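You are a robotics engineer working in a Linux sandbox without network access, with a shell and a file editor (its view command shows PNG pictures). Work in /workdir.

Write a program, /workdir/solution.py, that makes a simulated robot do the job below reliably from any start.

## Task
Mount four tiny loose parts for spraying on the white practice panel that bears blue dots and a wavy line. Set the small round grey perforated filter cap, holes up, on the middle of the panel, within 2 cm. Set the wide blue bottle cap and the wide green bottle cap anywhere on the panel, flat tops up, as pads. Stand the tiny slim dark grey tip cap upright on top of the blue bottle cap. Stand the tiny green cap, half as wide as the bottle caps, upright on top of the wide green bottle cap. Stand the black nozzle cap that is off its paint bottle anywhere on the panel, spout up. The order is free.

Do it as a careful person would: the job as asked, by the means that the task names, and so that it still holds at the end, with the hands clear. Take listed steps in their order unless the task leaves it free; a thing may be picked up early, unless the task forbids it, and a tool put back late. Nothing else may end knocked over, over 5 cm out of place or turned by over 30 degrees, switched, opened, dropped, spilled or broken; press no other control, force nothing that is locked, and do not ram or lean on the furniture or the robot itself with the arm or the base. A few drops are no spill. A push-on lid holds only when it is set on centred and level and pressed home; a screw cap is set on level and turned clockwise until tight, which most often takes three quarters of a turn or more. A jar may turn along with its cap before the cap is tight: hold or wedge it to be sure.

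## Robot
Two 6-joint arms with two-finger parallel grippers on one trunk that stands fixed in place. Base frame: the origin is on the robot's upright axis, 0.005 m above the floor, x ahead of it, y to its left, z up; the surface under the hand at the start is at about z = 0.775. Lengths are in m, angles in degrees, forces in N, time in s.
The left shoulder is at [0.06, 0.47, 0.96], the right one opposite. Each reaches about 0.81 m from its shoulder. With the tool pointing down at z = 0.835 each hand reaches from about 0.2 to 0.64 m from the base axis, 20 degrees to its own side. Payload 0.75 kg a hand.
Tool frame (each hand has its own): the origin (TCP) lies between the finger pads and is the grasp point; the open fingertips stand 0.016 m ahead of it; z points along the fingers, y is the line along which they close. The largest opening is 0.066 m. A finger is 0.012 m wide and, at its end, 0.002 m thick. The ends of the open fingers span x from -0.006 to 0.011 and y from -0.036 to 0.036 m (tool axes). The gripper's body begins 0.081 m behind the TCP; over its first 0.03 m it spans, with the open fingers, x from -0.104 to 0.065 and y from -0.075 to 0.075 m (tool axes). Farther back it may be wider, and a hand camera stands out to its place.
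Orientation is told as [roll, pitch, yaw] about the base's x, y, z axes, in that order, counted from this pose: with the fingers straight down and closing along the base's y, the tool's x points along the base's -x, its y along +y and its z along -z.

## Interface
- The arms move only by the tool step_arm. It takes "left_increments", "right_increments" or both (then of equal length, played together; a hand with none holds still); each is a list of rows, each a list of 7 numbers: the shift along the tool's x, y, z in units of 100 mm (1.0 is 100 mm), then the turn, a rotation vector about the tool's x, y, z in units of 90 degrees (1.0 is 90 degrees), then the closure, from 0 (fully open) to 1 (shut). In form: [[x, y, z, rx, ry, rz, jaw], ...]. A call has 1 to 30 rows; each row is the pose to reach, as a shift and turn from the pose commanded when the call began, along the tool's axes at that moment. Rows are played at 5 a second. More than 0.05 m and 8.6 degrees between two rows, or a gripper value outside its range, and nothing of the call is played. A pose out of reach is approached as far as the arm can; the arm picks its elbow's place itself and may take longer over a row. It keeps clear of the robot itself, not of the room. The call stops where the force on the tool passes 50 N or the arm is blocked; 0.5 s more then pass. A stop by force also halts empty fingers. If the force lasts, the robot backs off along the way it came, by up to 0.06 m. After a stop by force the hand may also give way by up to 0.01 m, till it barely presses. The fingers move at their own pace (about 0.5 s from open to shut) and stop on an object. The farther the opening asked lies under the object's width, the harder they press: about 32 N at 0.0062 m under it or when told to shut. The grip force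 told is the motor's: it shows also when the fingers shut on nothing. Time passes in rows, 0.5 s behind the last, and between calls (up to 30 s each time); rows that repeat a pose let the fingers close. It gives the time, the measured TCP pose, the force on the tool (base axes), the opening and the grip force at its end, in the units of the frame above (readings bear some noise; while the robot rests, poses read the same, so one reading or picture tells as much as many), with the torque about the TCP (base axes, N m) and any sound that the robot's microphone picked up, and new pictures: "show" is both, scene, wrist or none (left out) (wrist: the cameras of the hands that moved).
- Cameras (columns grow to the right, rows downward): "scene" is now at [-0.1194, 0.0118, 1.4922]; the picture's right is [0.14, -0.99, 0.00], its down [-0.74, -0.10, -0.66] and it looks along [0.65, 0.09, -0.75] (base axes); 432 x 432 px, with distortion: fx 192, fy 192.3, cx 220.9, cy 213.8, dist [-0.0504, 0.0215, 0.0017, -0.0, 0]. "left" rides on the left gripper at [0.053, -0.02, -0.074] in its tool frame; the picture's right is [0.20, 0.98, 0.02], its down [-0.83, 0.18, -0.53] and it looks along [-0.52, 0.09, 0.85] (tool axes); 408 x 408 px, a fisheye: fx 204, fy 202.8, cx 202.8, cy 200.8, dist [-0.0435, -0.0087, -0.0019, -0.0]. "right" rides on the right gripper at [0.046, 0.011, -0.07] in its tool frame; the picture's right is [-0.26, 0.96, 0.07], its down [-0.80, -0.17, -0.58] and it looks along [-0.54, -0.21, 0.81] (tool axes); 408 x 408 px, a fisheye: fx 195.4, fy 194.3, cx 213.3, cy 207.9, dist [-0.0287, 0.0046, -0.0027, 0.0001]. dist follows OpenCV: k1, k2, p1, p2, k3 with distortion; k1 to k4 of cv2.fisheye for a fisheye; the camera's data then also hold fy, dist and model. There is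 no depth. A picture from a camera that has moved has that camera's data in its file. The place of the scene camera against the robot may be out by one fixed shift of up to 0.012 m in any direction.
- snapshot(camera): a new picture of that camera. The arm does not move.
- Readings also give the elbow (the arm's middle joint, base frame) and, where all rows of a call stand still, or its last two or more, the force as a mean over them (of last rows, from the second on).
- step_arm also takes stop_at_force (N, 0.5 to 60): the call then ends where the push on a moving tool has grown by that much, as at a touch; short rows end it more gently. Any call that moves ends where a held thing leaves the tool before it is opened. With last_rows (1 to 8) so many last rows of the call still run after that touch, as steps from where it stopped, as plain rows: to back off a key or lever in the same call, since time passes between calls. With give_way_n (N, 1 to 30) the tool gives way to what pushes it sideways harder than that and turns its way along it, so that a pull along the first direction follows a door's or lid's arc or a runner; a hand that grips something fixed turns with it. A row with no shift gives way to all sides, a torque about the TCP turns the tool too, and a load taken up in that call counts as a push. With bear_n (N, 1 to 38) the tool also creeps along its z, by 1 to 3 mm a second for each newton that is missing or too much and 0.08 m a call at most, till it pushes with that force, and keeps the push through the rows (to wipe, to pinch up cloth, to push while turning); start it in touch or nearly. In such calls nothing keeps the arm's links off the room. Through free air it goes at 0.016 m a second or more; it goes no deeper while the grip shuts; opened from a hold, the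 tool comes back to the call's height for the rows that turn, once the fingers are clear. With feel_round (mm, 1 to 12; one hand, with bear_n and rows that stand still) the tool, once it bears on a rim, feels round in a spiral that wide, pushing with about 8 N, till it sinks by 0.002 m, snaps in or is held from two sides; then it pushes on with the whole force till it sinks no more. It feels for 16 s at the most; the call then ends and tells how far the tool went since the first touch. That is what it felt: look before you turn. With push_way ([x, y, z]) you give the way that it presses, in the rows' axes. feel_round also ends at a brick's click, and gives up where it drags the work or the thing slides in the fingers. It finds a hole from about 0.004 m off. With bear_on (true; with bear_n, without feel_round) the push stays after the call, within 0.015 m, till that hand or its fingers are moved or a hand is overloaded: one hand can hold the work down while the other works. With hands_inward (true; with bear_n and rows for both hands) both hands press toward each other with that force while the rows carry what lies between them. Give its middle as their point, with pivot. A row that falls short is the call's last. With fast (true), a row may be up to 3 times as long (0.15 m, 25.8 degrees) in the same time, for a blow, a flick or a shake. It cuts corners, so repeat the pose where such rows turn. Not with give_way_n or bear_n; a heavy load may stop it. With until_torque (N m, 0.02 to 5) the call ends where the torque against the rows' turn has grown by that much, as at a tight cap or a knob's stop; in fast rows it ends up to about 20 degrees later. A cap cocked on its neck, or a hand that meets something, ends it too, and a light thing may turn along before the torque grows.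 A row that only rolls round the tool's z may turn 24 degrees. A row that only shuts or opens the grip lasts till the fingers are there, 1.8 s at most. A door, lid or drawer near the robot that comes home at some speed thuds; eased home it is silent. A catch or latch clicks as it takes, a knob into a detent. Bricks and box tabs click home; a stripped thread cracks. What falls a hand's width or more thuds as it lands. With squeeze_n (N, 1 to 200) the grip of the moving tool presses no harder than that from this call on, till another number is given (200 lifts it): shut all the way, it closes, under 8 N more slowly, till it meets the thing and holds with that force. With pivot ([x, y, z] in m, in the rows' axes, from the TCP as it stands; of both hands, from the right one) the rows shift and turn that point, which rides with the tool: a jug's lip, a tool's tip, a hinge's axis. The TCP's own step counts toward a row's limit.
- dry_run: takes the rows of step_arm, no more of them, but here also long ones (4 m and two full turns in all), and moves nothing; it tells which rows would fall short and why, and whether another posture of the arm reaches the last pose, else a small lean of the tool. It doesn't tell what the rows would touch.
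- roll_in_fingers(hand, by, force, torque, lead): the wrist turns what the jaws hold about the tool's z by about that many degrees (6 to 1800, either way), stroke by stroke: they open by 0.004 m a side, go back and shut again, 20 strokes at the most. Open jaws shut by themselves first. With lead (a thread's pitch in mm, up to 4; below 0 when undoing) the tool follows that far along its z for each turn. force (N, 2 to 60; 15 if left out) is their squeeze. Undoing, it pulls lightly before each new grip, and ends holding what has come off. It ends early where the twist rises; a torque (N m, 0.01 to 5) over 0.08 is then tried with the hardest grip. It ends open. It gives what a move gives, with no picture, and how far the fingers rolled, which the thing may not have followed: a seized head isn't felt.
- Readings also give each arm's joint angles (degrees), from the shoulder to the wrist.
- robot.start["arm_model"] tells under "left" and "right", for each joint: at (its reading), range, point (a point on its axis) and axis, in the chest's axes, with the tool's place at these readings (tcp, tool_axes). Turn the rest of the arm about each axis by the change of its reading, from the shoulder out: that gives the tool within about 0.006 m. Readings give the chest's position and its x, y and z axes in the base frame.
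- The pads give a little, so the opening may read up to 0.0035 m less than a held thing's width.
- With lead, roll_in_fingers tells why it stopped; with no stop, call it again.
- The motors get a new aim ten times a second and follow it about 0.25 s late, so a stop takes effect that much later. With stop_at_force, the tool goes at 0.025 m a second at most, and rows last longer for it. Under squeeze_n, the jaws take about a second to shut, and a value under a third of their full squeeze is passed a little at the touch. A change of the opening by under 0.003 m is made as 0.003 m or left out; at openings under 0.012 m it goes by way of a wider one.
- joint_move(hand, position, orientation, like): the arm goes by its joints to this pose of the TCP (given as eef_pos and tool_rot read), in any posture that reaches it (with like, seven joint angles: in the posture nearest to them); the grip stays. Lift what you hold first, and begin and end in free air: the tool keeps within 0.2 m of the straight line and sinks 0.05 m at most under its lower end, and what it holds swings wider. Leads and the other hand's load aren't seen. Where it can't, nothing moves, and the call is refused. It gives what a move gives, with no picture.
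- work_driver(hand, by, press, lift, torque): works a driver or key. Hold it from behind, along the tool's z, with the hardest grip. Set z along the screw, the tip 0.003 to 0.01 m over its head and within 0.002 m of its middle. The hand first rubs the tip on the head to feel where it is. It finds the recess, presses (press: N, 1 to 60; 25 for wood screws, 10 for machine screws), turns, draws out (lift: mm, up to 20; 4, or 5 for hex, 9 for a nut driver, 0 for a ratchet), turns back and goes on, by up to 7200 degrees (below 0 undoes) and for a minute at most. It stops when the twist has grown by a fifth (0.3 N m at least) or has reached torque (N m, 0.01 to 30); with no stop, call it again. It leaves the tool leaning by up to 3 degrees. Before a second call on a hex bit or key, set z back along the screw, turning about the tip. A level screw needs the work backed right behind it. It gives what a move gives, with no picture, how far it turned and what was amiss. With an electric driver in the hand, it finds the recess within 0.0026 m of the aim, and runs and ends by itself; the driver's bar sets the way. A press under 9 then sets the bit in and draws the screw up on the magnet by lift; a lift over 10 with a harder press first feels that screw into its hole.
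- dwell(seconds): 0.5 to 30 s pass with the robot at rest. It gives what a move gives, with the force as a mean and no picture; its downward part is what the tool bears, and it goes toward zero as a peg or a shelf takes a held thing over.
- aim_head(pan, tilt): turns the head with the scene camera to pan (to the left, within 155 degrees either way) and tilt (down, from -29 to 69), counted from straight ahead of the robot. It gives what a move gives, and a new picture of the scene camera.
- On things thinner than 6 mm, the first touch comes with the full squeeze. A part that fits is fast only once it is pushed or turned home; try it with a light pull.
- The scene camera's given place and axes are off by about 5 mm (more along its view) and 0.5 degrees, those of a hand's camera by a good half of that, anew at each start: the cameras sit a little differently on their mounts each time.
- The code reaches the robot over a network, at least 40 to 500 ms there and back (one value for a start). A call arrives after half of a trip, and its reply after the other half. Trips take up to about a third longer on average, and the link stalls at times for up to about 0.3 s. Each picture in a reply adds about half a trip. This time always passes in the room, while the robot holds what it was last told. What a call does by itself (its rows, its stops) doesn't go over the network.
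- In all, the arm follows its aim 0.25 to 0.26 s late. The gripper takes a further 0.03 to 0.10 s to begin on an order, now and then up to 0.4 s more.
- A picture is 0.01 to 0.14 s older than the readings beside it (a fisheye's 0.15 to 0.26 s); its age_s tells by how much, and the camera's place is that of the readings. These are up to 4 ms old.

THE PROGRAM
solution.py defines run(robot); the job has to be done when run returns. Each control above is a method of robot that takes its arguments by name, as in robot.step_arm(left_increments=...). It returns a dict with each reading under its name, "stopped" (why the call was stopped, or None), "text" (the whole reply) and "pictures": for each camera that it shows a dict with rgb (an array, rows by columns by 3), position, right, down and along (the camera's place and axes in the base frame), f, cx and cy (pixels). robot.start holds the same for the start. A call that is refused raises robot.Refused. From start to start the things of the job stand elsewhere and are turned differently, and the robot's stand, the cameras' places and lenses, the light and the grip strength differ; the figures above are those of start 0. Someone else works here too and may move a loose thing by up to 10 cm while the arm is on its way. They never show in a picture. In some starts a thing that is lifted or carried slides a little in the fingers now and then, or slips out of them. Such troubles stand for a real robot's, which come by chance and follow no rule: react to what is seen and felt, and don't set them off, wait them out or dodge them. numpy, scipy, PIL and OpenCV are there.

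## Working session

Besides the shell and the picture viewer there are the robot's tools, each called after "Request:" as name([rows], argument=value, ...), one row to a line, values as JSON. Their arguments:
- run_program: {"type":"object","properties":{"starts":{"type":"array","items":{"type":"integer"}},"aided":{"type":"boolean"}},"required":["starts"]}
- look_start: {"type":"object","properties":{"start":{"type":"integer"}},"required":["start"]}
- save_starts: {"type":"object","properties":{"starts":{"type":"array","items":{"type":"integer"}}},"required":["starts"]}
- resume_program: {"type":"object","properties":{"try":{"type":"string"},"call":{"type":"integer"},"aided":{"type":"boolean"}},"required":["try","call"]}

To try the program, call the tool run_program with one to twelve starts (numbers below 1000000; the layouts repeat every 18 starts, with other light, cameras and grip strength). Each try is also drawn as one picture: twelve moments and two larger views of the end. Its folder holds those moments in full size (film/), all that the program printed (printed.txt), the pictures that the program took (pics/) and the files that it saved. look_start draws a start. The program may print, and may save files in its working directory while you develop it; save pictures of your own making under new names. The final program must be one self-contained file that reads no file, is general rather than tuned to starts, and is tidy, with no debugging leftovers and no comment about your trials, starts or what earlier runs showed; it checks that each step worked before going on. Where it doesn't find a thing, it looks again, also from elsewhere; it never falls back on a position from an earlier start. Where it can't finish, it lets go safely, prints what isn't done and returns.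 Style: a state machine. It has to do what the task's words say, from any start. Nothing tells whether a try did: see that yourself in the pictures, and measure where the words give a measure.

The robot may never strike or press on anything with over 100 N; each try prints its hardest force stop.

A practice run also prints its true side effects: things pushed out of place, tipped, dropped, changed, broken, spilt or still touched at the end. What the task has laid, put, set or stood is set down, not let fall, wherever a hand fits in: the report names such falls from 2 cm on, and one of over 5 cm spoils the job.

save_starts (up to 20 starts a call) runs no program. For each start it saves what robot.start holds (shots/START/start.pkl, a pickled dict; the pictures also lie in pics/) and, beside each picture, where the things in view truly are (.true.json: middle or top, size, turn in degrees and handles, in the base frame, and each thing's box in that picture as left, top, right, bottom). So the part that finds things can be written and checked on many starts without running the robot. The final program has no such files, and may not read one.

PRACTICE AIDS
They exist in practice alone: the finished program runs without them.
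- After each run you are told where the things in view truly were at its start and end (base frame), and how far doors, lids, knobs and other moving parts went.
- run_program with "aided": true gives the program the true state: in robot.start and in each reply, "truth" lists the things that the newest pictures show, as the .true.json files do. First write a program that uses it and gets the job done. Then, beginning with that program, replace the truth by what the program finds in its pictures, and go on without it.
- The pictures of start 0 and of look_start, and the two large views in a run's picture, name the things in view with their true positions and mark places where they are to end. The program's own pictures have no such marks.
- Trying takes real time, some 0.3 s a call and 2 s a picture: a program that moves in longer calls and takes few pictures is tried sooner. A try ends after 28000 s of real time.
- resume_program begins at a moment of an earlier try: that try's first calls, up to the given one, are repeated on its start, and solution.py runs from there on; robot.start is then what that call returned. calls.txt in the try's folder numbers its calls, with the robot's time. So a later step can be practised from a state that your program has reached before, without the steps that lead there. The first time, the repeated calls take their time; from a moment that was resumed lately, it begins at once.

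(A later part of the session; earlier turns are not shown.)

Request:
run_program(starts=[0,16], aided=true)

```text
start 0: the program ran to its end; ended at 33 s after 17 calls; force stops 0; side effects: none; picture: runs/005_start0/film.png
truly, at the start (base frame, m): filter cap middle [0.402, -0.083, 0.779], turned -165.0 degrees; practice panel middle [0.39, 0.031, 0.777], turned 138.0 degrees; bottle cap middle [0.51, -0.177, 0.783], turned -94.0 degrees; bottle cap middle [0.53, 0.223, 0.783], turned -105.0 degrees; small tip cap middle [0.464, -0.203, 0.785], turned -40.0 degrees; spare green cap middle [0.403, 0.286, 0.782], turned 101.0 degrees; nozzle cap middle [0.465, 0.215, 0.792], turned -88.0 degrees; mixing cup middle [0.656, 0.347, 0.795], turned -53.0 degrees; used cotton swab middle [0.668, 0.139, 0.777], turned -89.0 degrees; air hose middle [0.682, 0.04, 0.784]
truly, at the end (base frame, m): filter cap middle [0.402, -0.083, 0.779], turned -165.0 degrees; practice panel middle [0.39, 0.031, 0.777], turned 138.0 degrees; bottle cap middle [0.51, -0.177, 0.783], turned -94.0 degrees; bottle cap middle [0.53, 0.223, 0.783], turned -105.0 degrees; small tip cap middle [0.464, -0.203, 0.785], turned -40.0 degrees; spare green cap middle [0.403, 0.286, 0.782], turned 101.0 degrees; nozzle cap middle [0.465, 0.215, 0.792], turned -88.0 degrees; used cotton swab middle [0.668, 0.139, 0.777], turned -89.0 degrees; air hose middle [0.682, 0.04, 0.784]; airbrush needle stop middle [0.606, -0.35, 0.781], turned to 0.0 degrees (shut 0.0, open 360.0); airbrush middle [0.597, -0.415, 0.784], turned -87.0 degrees
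truly, parts that move: airbrush needle stop turns from 0 (shut) to 360 (open) degrees: 0 at the start, 0 to 0 on the way, 0 at the end; airbrush air button slides from 0 (shut) to 2 (open) mm: -0 at the start, -0 to -0 on the way, -0 at the end
int angles: [23.1, 16.3, 0.0, 95.9, 1.1, 58.1, -0.8]
right_elbow: [0.19, -0.4151, 1.231]
left joints allow a turn about the tool's z of: [170.0, -170.0]
right joints allow a turn about the tool's z of: [170.0, -170.0]
chest position: [0.0001, -0.0002, 0.9598]
chest axes: [[1.0, 0.0, 0.0], [0.0, 1.0, 0.0], [0.0, 0.0, 1.0]]
head pan, tilt: [7.7, 48.7]
near left 19.2 [0.465 0.215 0.89 ] [ -1.8  -2.  -13.4] [ 0.8  1.5 -0.1] [16.1, -10.9, -2.3] [32.5, 24.9, 0.0, 91.3, 0.2, 55.5, 0.0] None
near right 19.2 [ 0.464 -0.203  0.88 ] [-3.4 -1.5  2.9] [ 0.5  0.5 -0.1] [-12.7, -9.5, 1.4] [33.2, 23.9, 0.0, 91.8, 0.9, 54.4, -0.5] None
near left 20.6 [0.465 0.215 0.855] [ 2.3 -3.9  7.1] [-0.5 -0.5 -0.2] [1.7, -1.8, 6.7] [32.4, 25.7, 0.0, 93.5, 0.1, 50.2, -0.1] None
near right 20.6 [ 0.464 -0.203  0.845] [1.3 2.1 7.6] [ 1.  -0.3 -0.1] [4.4, 2.3, 6.2] [33.3, 27.2, 0.0, 93.0, 0.8, 49.1, -0.4] None
near left 22.7 [0.403 0.286 0.89 ] [-0.4 -1.8 -7.6] [ 0.5  1.1 -0.3] [12.5, -8.3, -3.6] [28.5, 9.7, 0.0, 113.9, 0.1, 47.6, -0.1] None
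near right 22.7 [ 0.402 -0.083  0.88 ] [-0.3 -2.7  3.1] [ 0.3  0.3 -0.4] [-14.5, -15.8, -1.9] [48.2, 29.8, 0.0, 81.9, 0.5, 58.3, -0.2] None
near left 24.1 [0.403 0.286 0.855] [ 2.2 -2.5  6.7] [-0.4 -0.7 -0.3] [1.6, -1.6, 6.6] [28.4, 11.5, 0.0, 116.4, 0.0, 41.3, -0.2] None
near right 24.1 [ 0.402 -0.083  0.845] [2.5 1.5 9.3] [ 0.8 -0.2 -0.4] [4.3, 3.1, 5.6] [48.3, 32.7, 0.0, 83.0, 0.5, 53.7, -0.2] None
near left 26.1 [0.53  0.223 0.89 ] [-1.5 -1.5  2.7] [-0.4 -0.  -0.4] [-17.4, 8.7, -1.0] [27.8, 32.1, 0.0, 76.0, 0.4, 61.7, -0.6] None
near right 26.1 [ 0.51  -0.177  0.88 ] [-3.1  1.2  2.8] [0.7 0.2 0.5] [-19.0, -11.5, -2.3] [33.1, 33.7, 0.0, 75.2, 0.8, 61.0, -0.7] None
near left 27.5 [0.53  0.223 0.855] [ 1.3 -2.6  6.8] [-0.5 -0.4 -0.4] [1.6, -1.9, 5.3] [27.8, 34.7, 0.0, 77.8, 0.4, 57.0, -0.6] None
near right 27.5 [ 0.51  -0.177  0.845] [0.  3.  7.6] [ 0.9 -0.3  0.3] [5.3, 3.5, 5.6] [33.1, 36.3, 0.0, 76.7, 0.8, 56.3, -0.7] None
shut left 30.1 [0.33 0.12 0.93] [  1.5   1.9 -12.1] [1.4 0.9 0.2] [0.3, 1.1, -7.7] [52.1, 21.3, 0.0, 88.3, -0.1, 72.1, -17.7] None
shut right 30.1 [ 0.33 -0.14  0.99] [ 1.2  0.2 -2.8] [-0.   0.8 -0.1] [12.6, 9.8, -0.9] [40.2, -6.0, 0.0, 125.6, 58.4, 26.9, -75.3] None
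half left 33.4 [0.33 0.12 0.93] [  0.7   0.9 -11.3] [ 1.3  0.7 -0. ] [3.7, -4.4, -5.0] [52.3, 21.1, 0.0, 88.3, -0.2, 72.0, 52.4] None
half right 33.4 [ 0.33 -0.14  0.99] [ 1.1  0.5 -2.7] [0.1 0.7 0. ] [11.8, 9.3, 0.1] [40.2, -6.0, 0.0, 125.6, 58.6, 26.9, -75.4] None

start 16: the program ran to its end; ended at 41 s after 17 calls; force stops 0; side effects: none; picture: runs/005_start16/film.png
truly, at the start (base frame, m): filter cap middle [0.478, -0.171, 0.789], turned -44.0 degrees; practice panel middle [0.35, -0.141, 0.787], turned 102.0 degrees; bottle cap middle [0.495, -0.247, 0.793], turned -75.0 degrees; bottle cap middle [0.485, 0.161, 0.793], turned -72.0 degrees; small tip cap middle [0.285, -0.36, 0.795], turned 36.0 degrees; spare green cap middle [0.268, 0.093, 0.792], turned 57.0 degrees; nozzle cap middle [0.399, 0.146, 0.802], turned -73.0 degrees; used cotton swab middle [0.631, 0.092, 0.787], turned -85.0 degrees; air hose middle [0.665, -0.002, 0.794]; mixing cup middle [0.626, 0.304, 0.805], turned -119.0 degrees; measuring jug middle [0.611, 0.415, 0.843], turned -100.0 degrees
truly, at the end (base frame, m): filter cap middle [0.478, -0.171, 0.789], turned -44.0 degrees; practice panel middle [0.35, -0.141, 0.787], turned 102.0 degrees; bottle cap middle [0.495, -0.247, 0.793], turned -75.0 degrees; bottle cap middle [0.485, 0.161, 0.793], turned -72.0 degrees; spare green cap middle [0.268, 0.093, 0.792], turned 57.0 degrees; nozzle cap middle [0.399, 0.146, 0.802], turned -73.0 degrees; used cotton swab middle [0.631, 0.092, 0.787], turned -85.0 degrees; air hose middle [0.665, -0.002, 0.794]; measuring jug middle [0.611, 0.415, 0.843], turned -100.0 degrees; airbrush needle stop middle [0.604, -0.4, 0.791], turned to 0.0 degrees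 (shut 0.0, open 360.0); kitchen roll middle [0.451, 0.532, 0.904], turned -8.0 degrees
truly, parts that move: airbrush needle stop turns from 0 (shut) to 360 (open) degrees: 0 at the start, 0 to 0 on the way, 0 at the end; airbrush air button slides from 0 (shut) to 2 (open) mm: -0 at the start, -0 to -0 on the way, -0 at the end; airbrush paint lever turns from 0 (shut) to 22 (open) degrees: -0 at the start, -0 to -0 on the way, -0 at the end
t_joint angles: [22.6, 16.4, 0.0, 95.5, 0.8, 58.2, -1.1]
right_elbow: [0.1911, -0.4151, 1.2311]
left joints allow a turn about the tool's z of: [170.0, -170.0]
right joints allow a turn about the tool's z of: [170.0, -170.0]
chest position: [0.0, -0.0001, 0.96]
chest axes: [[1.0, 0.0, 0.0], [0.0, 1.0, 0.0], [0.0, 0.0, 1.0]]
head pan, tilt: [-4.8, 49.2]
near left 21.8 [0.399 0.146 0.9  ] [ -1.1  -1.1 -10. ] [ 0.9  1.2 -0.4] [13.1, -13.2, -2.6] [43.8, 22.1, 0.0, 93.1, 0.3, 56.4, -0.5] None
near right 21.8 [ 0.285 -0.36   0.89 ] [ 1.   1.9 -2.3] [ 0.   0.6 -0.1] [11.7, 4.2, -0.5] [26.1, -15.0, 0.0, 142.0, 0.4, 43.6, -0.1] None
near left 23.5 [0.399 0.146 0.865] [ 0.6 -1.5  8.2] [-0.6 -0.4 -0.1] [1.2, -1.9, 5.4] [43.7, 22.6, 0.0, 96.1, 0.3, 50.6, -0.3] None
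near right 23.5 [ 0.285 -0.36   0.855] [2.4 3.5 5.4] [ 0.6 -0.6 -0.2] [3.0, -0.3, 8.4] [26.4, -10.9, 0.0, 145.2, 0.4, 35.0, 0.2] None
near left 26.7 [0.268 0.093 0.9  ] [ 1.3  1.3 -6.5] [0.9 0.  0.3] [7.5, -12.5, -2.3] [61.1, 15.0, 0.0, 103.7, -0.5, 52.2, 0.4] None
near right 26.7 [ 0.478 -0.171  0.89 ] [ 1.6 -2.6  3.2] [ 0.1  0.1 -0.5] [-15.7, -12.1, -1.9] [35.2, 29.0, 0.0, 81.2, 0.1, 59.8, -0.1] None
near left 28.4 [0.268 0.093 0.865] [ 2.2 -1.6  6.6] [-0.6 -0.7  0.2] [-2.3, 4.3, 2.3] [61.1, 16.7, 0.0, 106.2, -0.5, 46.3, 0.4] None
near right 28.4 [ 0.478 -0.171  0.855] [4.1 0.3 7.7] [ 0.4 -0.4 -0.4] [2.9, 2.6, 5.5] [35.3, 31.7, 0.0, 83.0, 0.2, 54.8, -0.1] None
near left 31.2 [0.485 0.161 0.9  ] [-1.5 -1.8  3.5] [-0.3  0.1 -0.3] [-15.5, 9.6, -0.9] [36.2, 30.5, 0.0, 76.6, 0.4, 62.8, -0.4] None
near right 31.2 [ 0.495 -0.247  0.89 ] [ -0.7   2.4 -13.6] [-0.3  1.7  0.1] [17.3, 9.5, -4.6] [27.2, 26.9, 0.0, 88.1, 0.6, 56.8, -0.3] None
near left 32.8 [0.485 0.161 0.865] [ 0.9 -2.9  9.3] [-0.6 -0.3 -0.2] [1.8, -2.0, 5.2] [36.1, 32.6, 0.0, 78.9, 0.4, 57.9, -0.4] None
near right 32.8 [ 0.495 -0.247  0.855] [0.7 2.9 6.8] [0.5 0.  0.1] [3.3, 2.4, 6.6] [27.2, 27.3, 0.0, 90.7, 0.6, 51.8, -0.3] None
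shut left 35.9 [0.33 0.12 0.93] [ 1.9  0.6 -7.6] [0.6 0.6 0.4] [11.4, -14.1, -2.5] [52.1, 20.7, 0.0, 88.2, 0.1, 71.9, -17.6] None
shut right 35.9 [ 0.33 -0.14  0.99] [ 2.9  0.2 -4.9] [-0.4  0.7 -0.1] [11.5, 8.7, -1.7] [40.2, -5.6, 0.0, 125.4, 58.0, 26.7, -75.2] None
half left 40.7 [0.33 0.12 0.93] [ 1.1  0.4 -7.7] [ 0.7  0.5 -0. ] [5.7, -6.7, -3.1] [52.3, 20.7, 0.0, 88.2, 0.0, 72.0, 52.2] None
half right 40.7 [ 0.33 -0.14  0.99] [ 2.9  1.6 -3.2] [0.2 0.5 0. ] [-0.1, 2.7, 3.1] [40.2, -5.6, 0.0, 125.4, 59.4, 26.7, -76.5] None
```

```bash
cd /workdir; ls runs/005_start0 runs/005_start0/film; head -40 runs/005_start0/printed.txt; cat runs/005_start0/calls.txt | cut -c1-200 | head -5; python3 -c "
import pickle,cv2,numpy as np
for s in (0,16):
  log=pickle.load(open(f'runs/005_start{s}/log.pkl','rb'))
  N=[r for t,c,r in log if t=='near']
  rows=[np.hstack([cv2.resize(r['pictures'][h]['rgb'][60:300,90:330],None,fx=1.6,fy=1.6,interpolation=cv2.INTER_CUBIC) for r in N]) for h in ('left','right')]
  cv2.imwrite(f'v/n{s}.png',np.vstack(rows)[:,:,::-1])
cv2.imwrite('v/a.png',np.vstack([cv2.imread('v/n0.png'),cv2.imread('v/n16.png')]))
print(log[-1][2].keys())
"
```

```text
runs/005_start0:
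calls.txt
film
film.png
log.pkl
pics
printed.txt
solution.py

runs/005_start0/film:
00_0s.png
01_6s.png
02_6s.png
03_12s.png
04_17s.png
05_17s.png
06_23s.png
07_23s.png
08_30s.png
09_33s.png
10_33s.png
11_33s.png
sv0 left 2.8 [0.28 0.33 0.92] [ 1.  -2.  -1.4] [ 0.2  0.5 -0.2] [10.3, -8.7, -0.4] [32.6, -17.0, 0.0, 136.7, 0.1, 50.9, -0.2] None
sv0 right 2.8 [ 0.28 -0.06  0.92] [-0.5  0.6 -6.7] [-1.   0.4  0. ] [8.5, 17.5, 0.8] [61.9, 19.6, 0.0, 92.4, -0.1, 59.2, 0.2] None
sv1 left 4.6 [0.38 0.31 0.92] [-1.1 -1.4  3.6] [-0.6 -0.4 -0.5] [-12.3, 5.1, -2.9] [26.5, -0.7, 0.0, 118.7, 0.6, 51.4, -0.9] None
sv1 right 4.6 [ 0.38 -0.06  0.92] [-3.1 -0.8  3.9] [ 0.5 -0.   0.3] [-12.6, -14.8, -3.2] [52.1, 27.6, 0.0, 77.4, 0.3, 64.6, -0.3] None
sv2 left 6.2 [0.46 0.27 0.92] [-1.9  0.   3.4] [-0.7 -0.2 -0.3] [-13.4, 6.9, -2.6] [26.4, 14.5, 0.0, 98.2, 0.7, 56.9, -0.8] None
sv2 right 6.2 [ 0.46 -0.07  0.92] [-2.7 -0.1  2.7] [0.3 0.3 0.3] [-19.5, -19.1, -5.1] [45.0, 38.0, 0.0, 59.6, 0.5, 72.4, -0.4] None
sv3 left 8.0 [0.48 0.17 0.92] [-0.4  1.6  3.3] [-0.3 -0.2  0.1] [-15.6, 10.6, -1.1] [35.4, 27.2, 0.0, 78.3, 0.2, 64.3, -0.2] None
sv3 right 8.0 [ 0.48 -0.17  0.92] [ -0.5   1.2 -12.4] [-0.4  1.3  0.2] [18.5, 14.1, -0.5] [35.5, 29.4, 0.0, 77.5, 0.6, 64.4, -0.5] None
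sv4 left 9.8 [0.38 0.18 0.92] [ 1.2  0.8 -9.5] [0.8 0.9 0.2] [13.7, -11.1, -1.7] [42.0, 14.1, 0.0, 101.3, 0.0, 55.9, 0.0] None
sv4 right 9.8 [ 0.38 -0.18  0.92] [ 1.4 -0.4 -6.5] [-0.3  1.1 -0.2] [14.1, 11.4, -0.9] [41.8, 13.8, 0.0, 101.1, 0.7, 56.1, -0.5] None
sv5 left 11.6 [0.28 0.19 0.92] [ 2.7 -0.6 -5.1] [0.8 0.5 0.1] [10.2, -12.2, -2.3] [51.6, 1.1, 0.0, 118.1, -0.1, 51.8, -0.2] None
sv5 right 11.6 [ 0.28 -0.19  0.92] [ 1.9 -0.4 -3. ] [-0.2  0.7  0.1] [11.9, 10.4, 0.4] [51.3, 0.5, 0.0, 118.5, 0.6, 51.7, -1.0] None
sv6 left 13.6 [0.28 0.06 0.92] [1.4 1.5 3.5] [-0.4 -0.5  0.2] [-7.3, 13.6, -1.2] [61.7, 17.7, 0.0, 93.4, -0.4, 58.3, 0.3] None
sv6 right 13.6 [ 0.28 -0.33  0.92] [ 0.8  2.5 -0.3] [0.6 0.3 0.1] [8.5, 7.1, -1.4] [32.3, -17.5, 0.0, 137.0, 0.9, 50.5, -0.7] None
sv7 left 15.4 [0.38 0.06 0.92] [-1.2 -0.2  3.6] [ 0.  -0.2 -0.3] [-10.5, 12.7, -1.7] [52.2, 28.2, 0.0, 76.4, -0.2, 65.3, -0.2] None
sv7 right 15.4 [ 0.38 -0.31  0.92] [-3.7 -0.2  1.5] [0.9 0.2 0.3] [-13.0, -5.2, -3.2] [26.2, -0.8, 0.0, 119.3, 1.3, 51.4, -1.4] None
sv8 left 17.2 [0.46 0.07 0.92] [-1.2 -0.9  4.3] [-0.2 -0.5 -0.2] [-16.9, 16.3, -3.5] [45.2, 38.0, 0.0, 59.5, -0.2, 72.1, 0.0] None
sv8 right 17.2 [ 0.48 -0.29  0.92] [-4.4  0.4  1.6] [0.7 0.5 0.2] [-15.4, -4.1, -1.8] [23.1, 16.3, 0.0, 95.9, 1.1, 58.1, -0.8] None
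time_s: 17.2
left_eef_pos: [0.4588, 0.0691, 0.9243]
left_tool_rot: [0.2, -10.5, -45.2]
left_contact_force: [-16.9, 16.3, -3.5]
left_mean force: [-15.71, 15.72, -3.43]
left_moment: [-0.14, -0.28, -0.01]
left_width: 0.0661
left_finger_force: 0.0
left_joint angles: [45.2, 38.0, 0.0, 59.5, -0.2, 72.1, 0.0]
left_elbow: [0.223, 0.306, 1.1601]
right_eef_pos: [0.4756, -0.2896, 0.9216]
right_tool_rot: [0.9, -9.8, 23.2]
right_contact_force: [-15.4, -4.1, -1.8]
right_mean force: [-14.49, -5.48, -2.07]
right_moment: [-0.15, 0.12, 0.03]
right_width: 0.0661
right_finger_force: 0.0
right_joint angles: [23.1, 16.3, 0.0, 95.9, 1.1, 58.1, -0.8]
right_elbow: [0.19, -0.4151, 1.231]
left joints allow a turn about the tool's z of: [170.0, -170.0]
right joints allow a turn about the tool's z of: [170.0, -170.0]
chest position: [0.0001, -0.0002, 0.9598]
1 2.8 s step_arm
2 4.6 s step_arm
3 6.2 s step_arm
4 8.0 s step_arm
5 9.8 s step_arm
dict_keys(['stopped', 'text', 'time_s', 'left_eef_pos', 'left_tool_rot', 'left_contact_force', 'left_mean force', 'left_moment', 'left_width', 'left_finger_force', 'left_joint angles', 'left_elbow', 'right_eef_pos', 'right_tool_rot', 'right_contact_force', 'right_mean force', 'right_moment', 'right_width', 'right_finger_force', 'right_joint angles', 'right_elbow', "left joints allow a turn about the tool's z of", "right joints allow a turn about the tool's z of", 'chest position', 'chest axes', 'head pan, tilt', 'truth', 'pictures'])
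```

View /workdir/v/a.png

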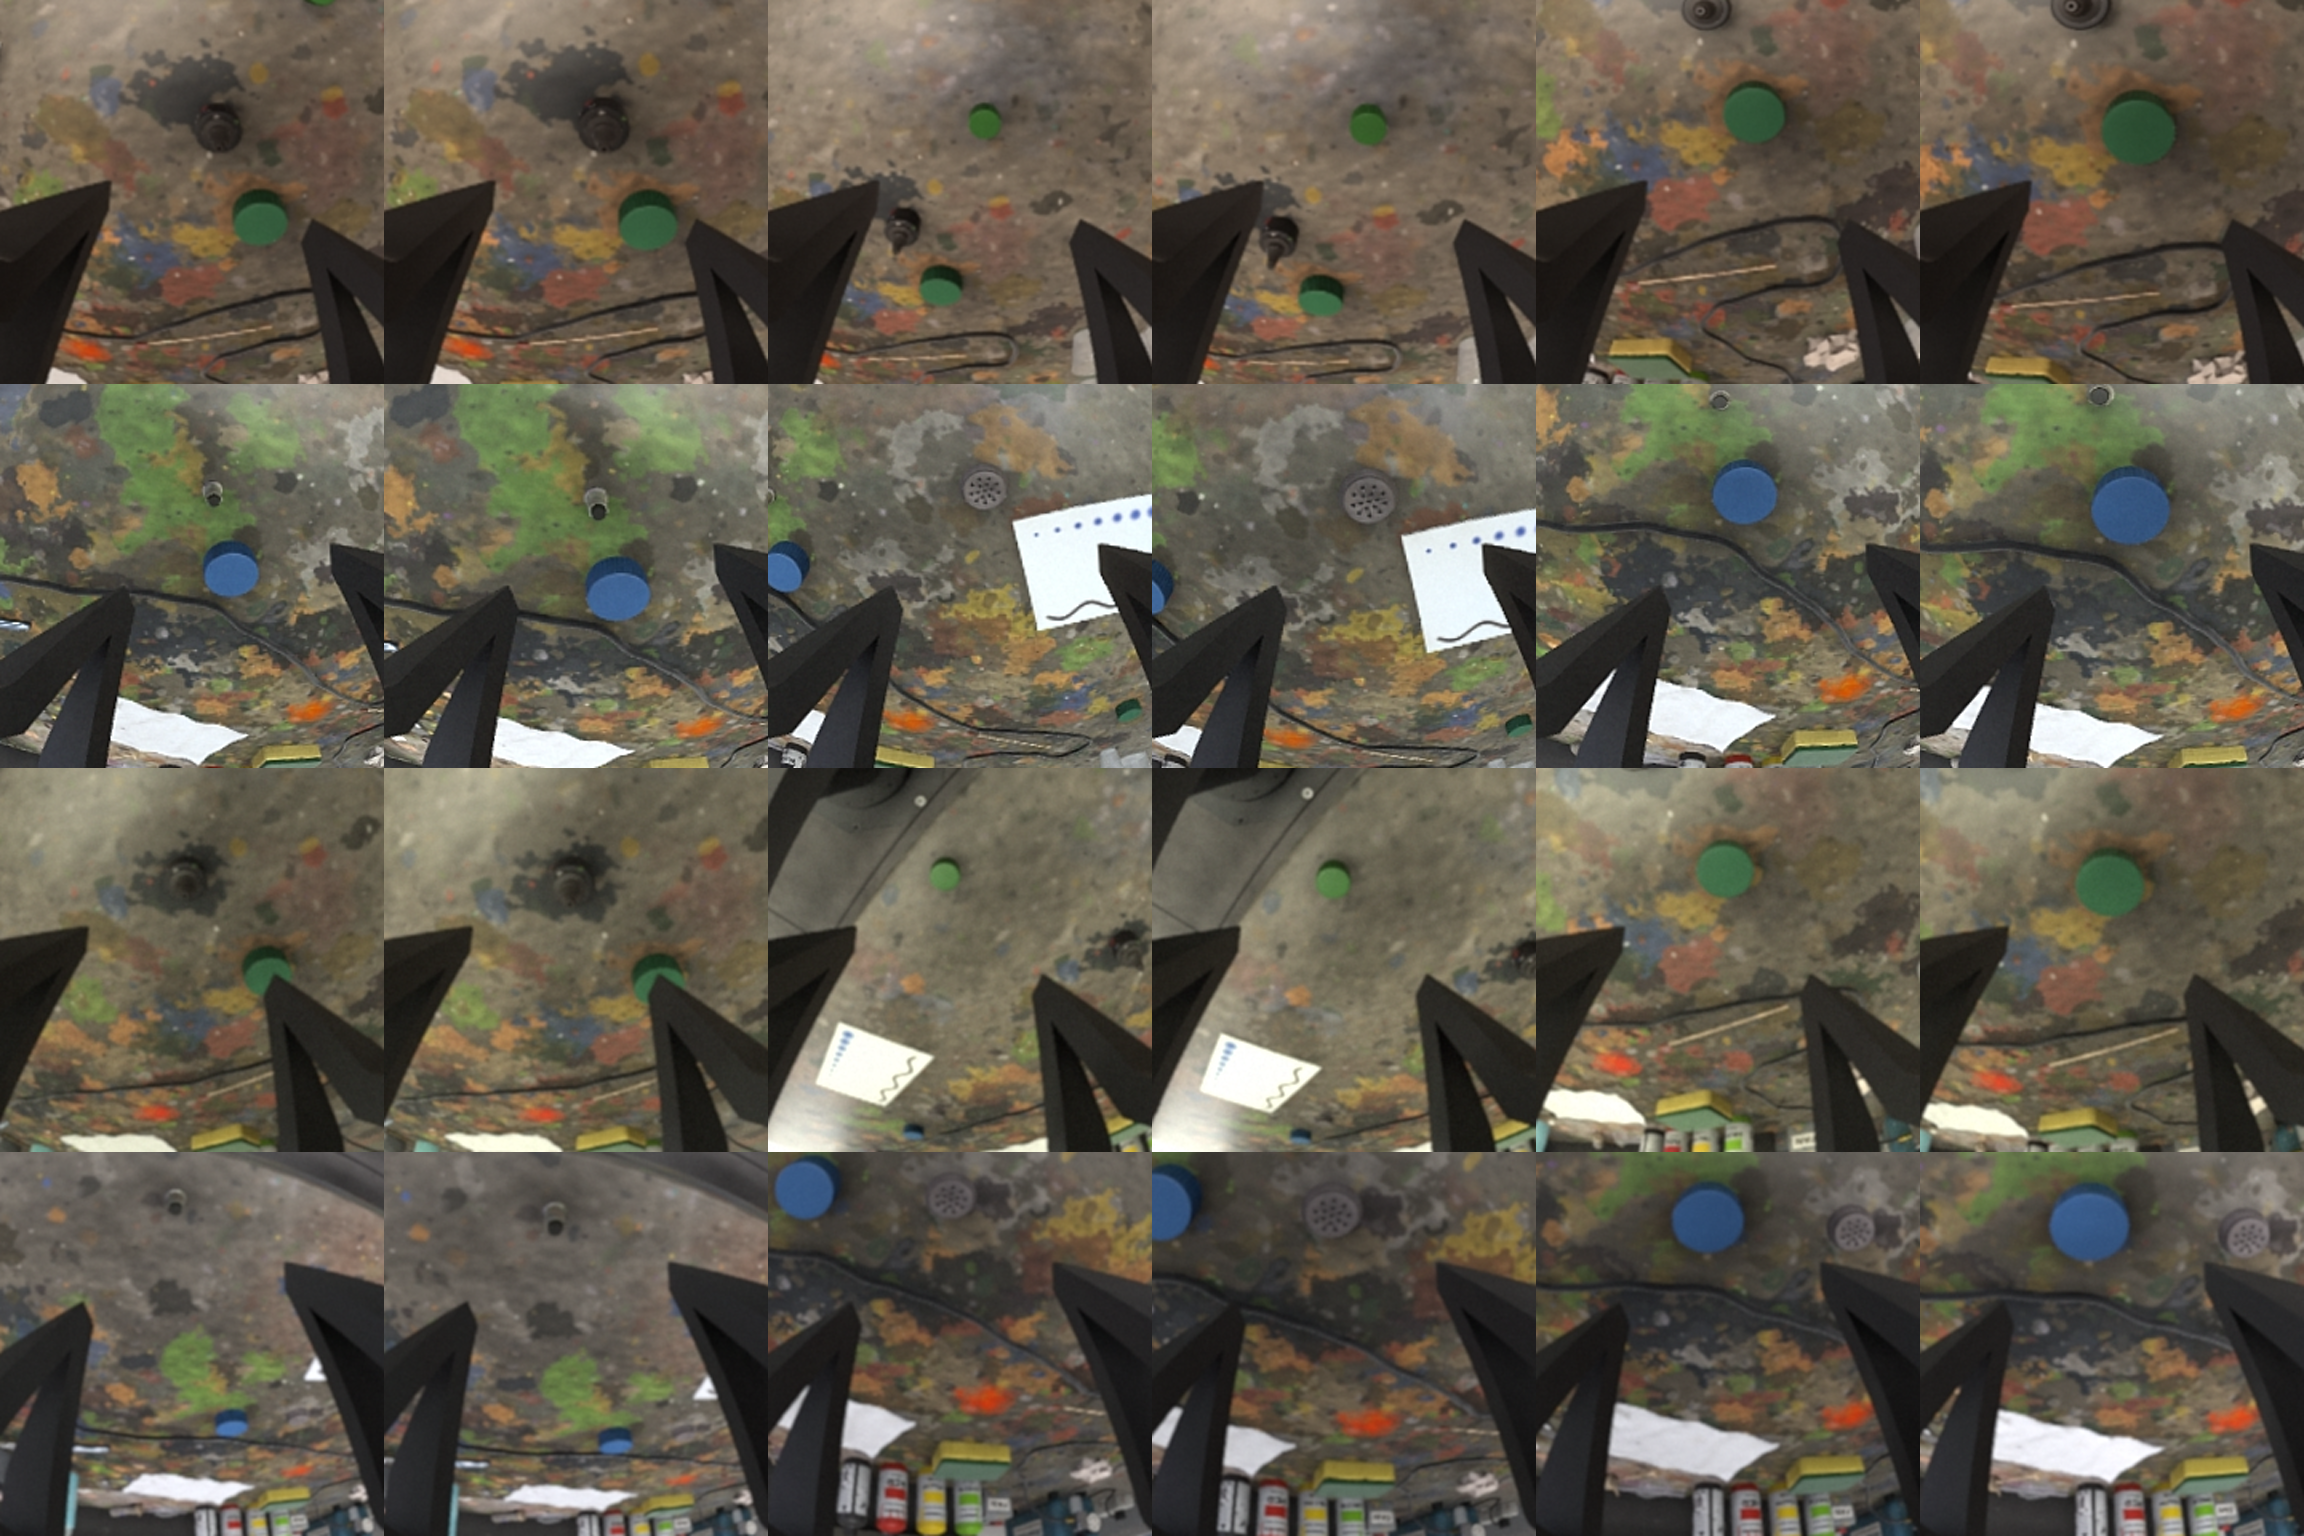

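View /workdir/runs/005_start0/film.png

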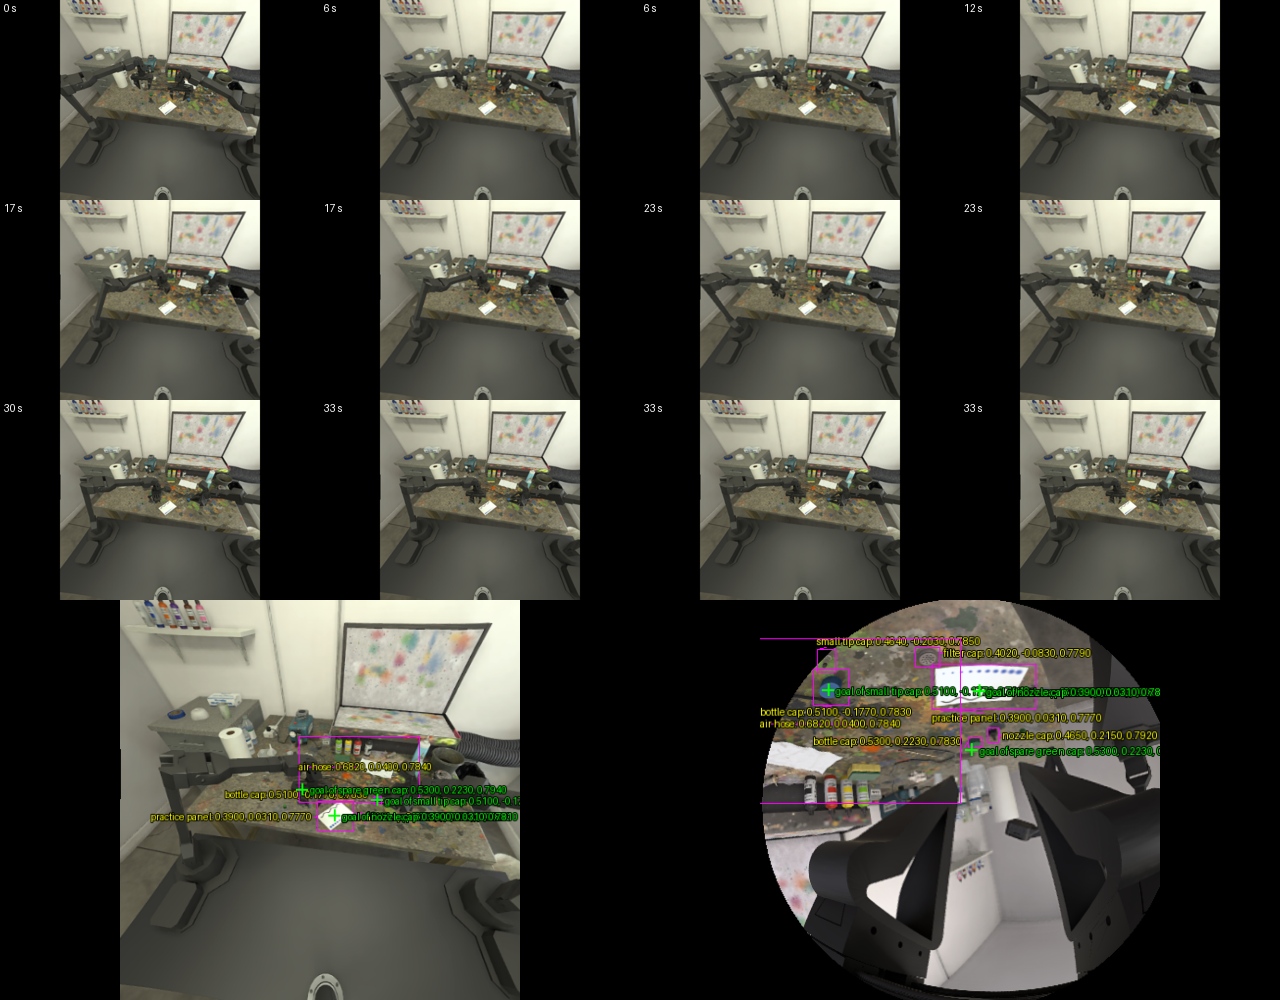

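```bash
cd /workdir; python3 -c "
import pickle,cv2,numpy as np
log=pickle.load(open(f'runs/005_start0/log.pkl','rb'))
N=[r for t,c,r in log if t=='near']
def cr(r,h,x,y,w=26): return cv2.resize(r['pictures'][h]['rgb'][y-w:y+w,x-w:x+w],(400,400),interpolation=cv2.INTER_CUBIC)
a=np.hstack([cr(N[1],'right',222,135),cr(N[3],'right',225,132),cr(N[3],'left',170,208),cr(N[1],'left',227,138)])
a=(255*(a/255)**.7).astype(np.uint8)
b=np.hstack([cv2.resize(log[-2][2]['pictures']['left']['rgb'],(800,800)),cv2.resize(log[-1][2]['pictures']['right']['rgb'],(800,800))])
b=(255*(b/255)**.6).astype(np.uint8)
c=np.hstack([cv2.resize(log[i][2]['pictures']['scene']['rgb'][120:250,150:310],(800,650),interpolation=cv2.INTER_CUBIC) for i in (-2,-1)])
cv2.imwrite('v/a.png',np.vstack([a,b,c])[:,:,::-1])
print(log[-1][2]['truth'][:2])
"
python3 - <<'E'
import pickle,numpy as np
from scipy.spatial.transform import Rotation as Rot
R0=np.diag([-1.,1,-1])
def rot(rpy): return Rot.from_euler('xyz',rpy,degrees=True).as_matrix()@R0
A=[]
for s in range(58):
    d=pickle.load(open(f'/workdir/shots/{s}/start.pkl','rb'))
    for h in('left','right'):
        R=rot(d[h+'_tool_rot']);p=d['pictures'][h]
        A.append([*R.T@(p['position']-d[h+'_eef_pos']),*R.T@p['along'],*R.T@p['right'],p['f'],p['cx'],p['cy'],p['rgb'].shape[0],p['model']=='fisheye',p['age_s']])
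A=np.array(A);np.set_printoptions(precision=3,suppress=True,linewidth=200)
for k in(0,1):print(A[k::2].min(0),A[k::2].max(0),sep='\n')
E
```

```text
[{'name': 'filter cap', 'centre': [0.402, -0.083, 0.779], 'size': [0.024, 0.024, 0.008], 'yaw': -165.0, 'tilt': 0, 'foot_top_z': [0.775, 0.784]}, {'name': 'practice panel', 'centre': [0.39, 0.031, 0.777], 'size': [0.15, 0.1, 0.003], 'yaw': 138.0, 'tilt': 0, 'foot_top_z': [0.775, 0.778]}]
[  0.046  -0.021  -0.075  -0.639   0.09    0.75    0.152   0.935  -0.097 173.9   192.    191.8   408.      1.      0.157]
[  0.056  -0.007  -0.069  -0.505   0.218   0.851   0.355   0.988   0.109 210.9   216.2   216.2   408.      1.      0.261]
[  0.043   0.007  -0.074  -0.652  -0.233   0.748  -0.37    0.929  -0.085 173.3   192.6   191.8   408.      1.      0.154]
[  0.057   0.019  -0.067  -0.491  -0.075   0.85   -0.145   0.989   0.099 211.    216.2   216.2   408.      1.      0.25 ]
```

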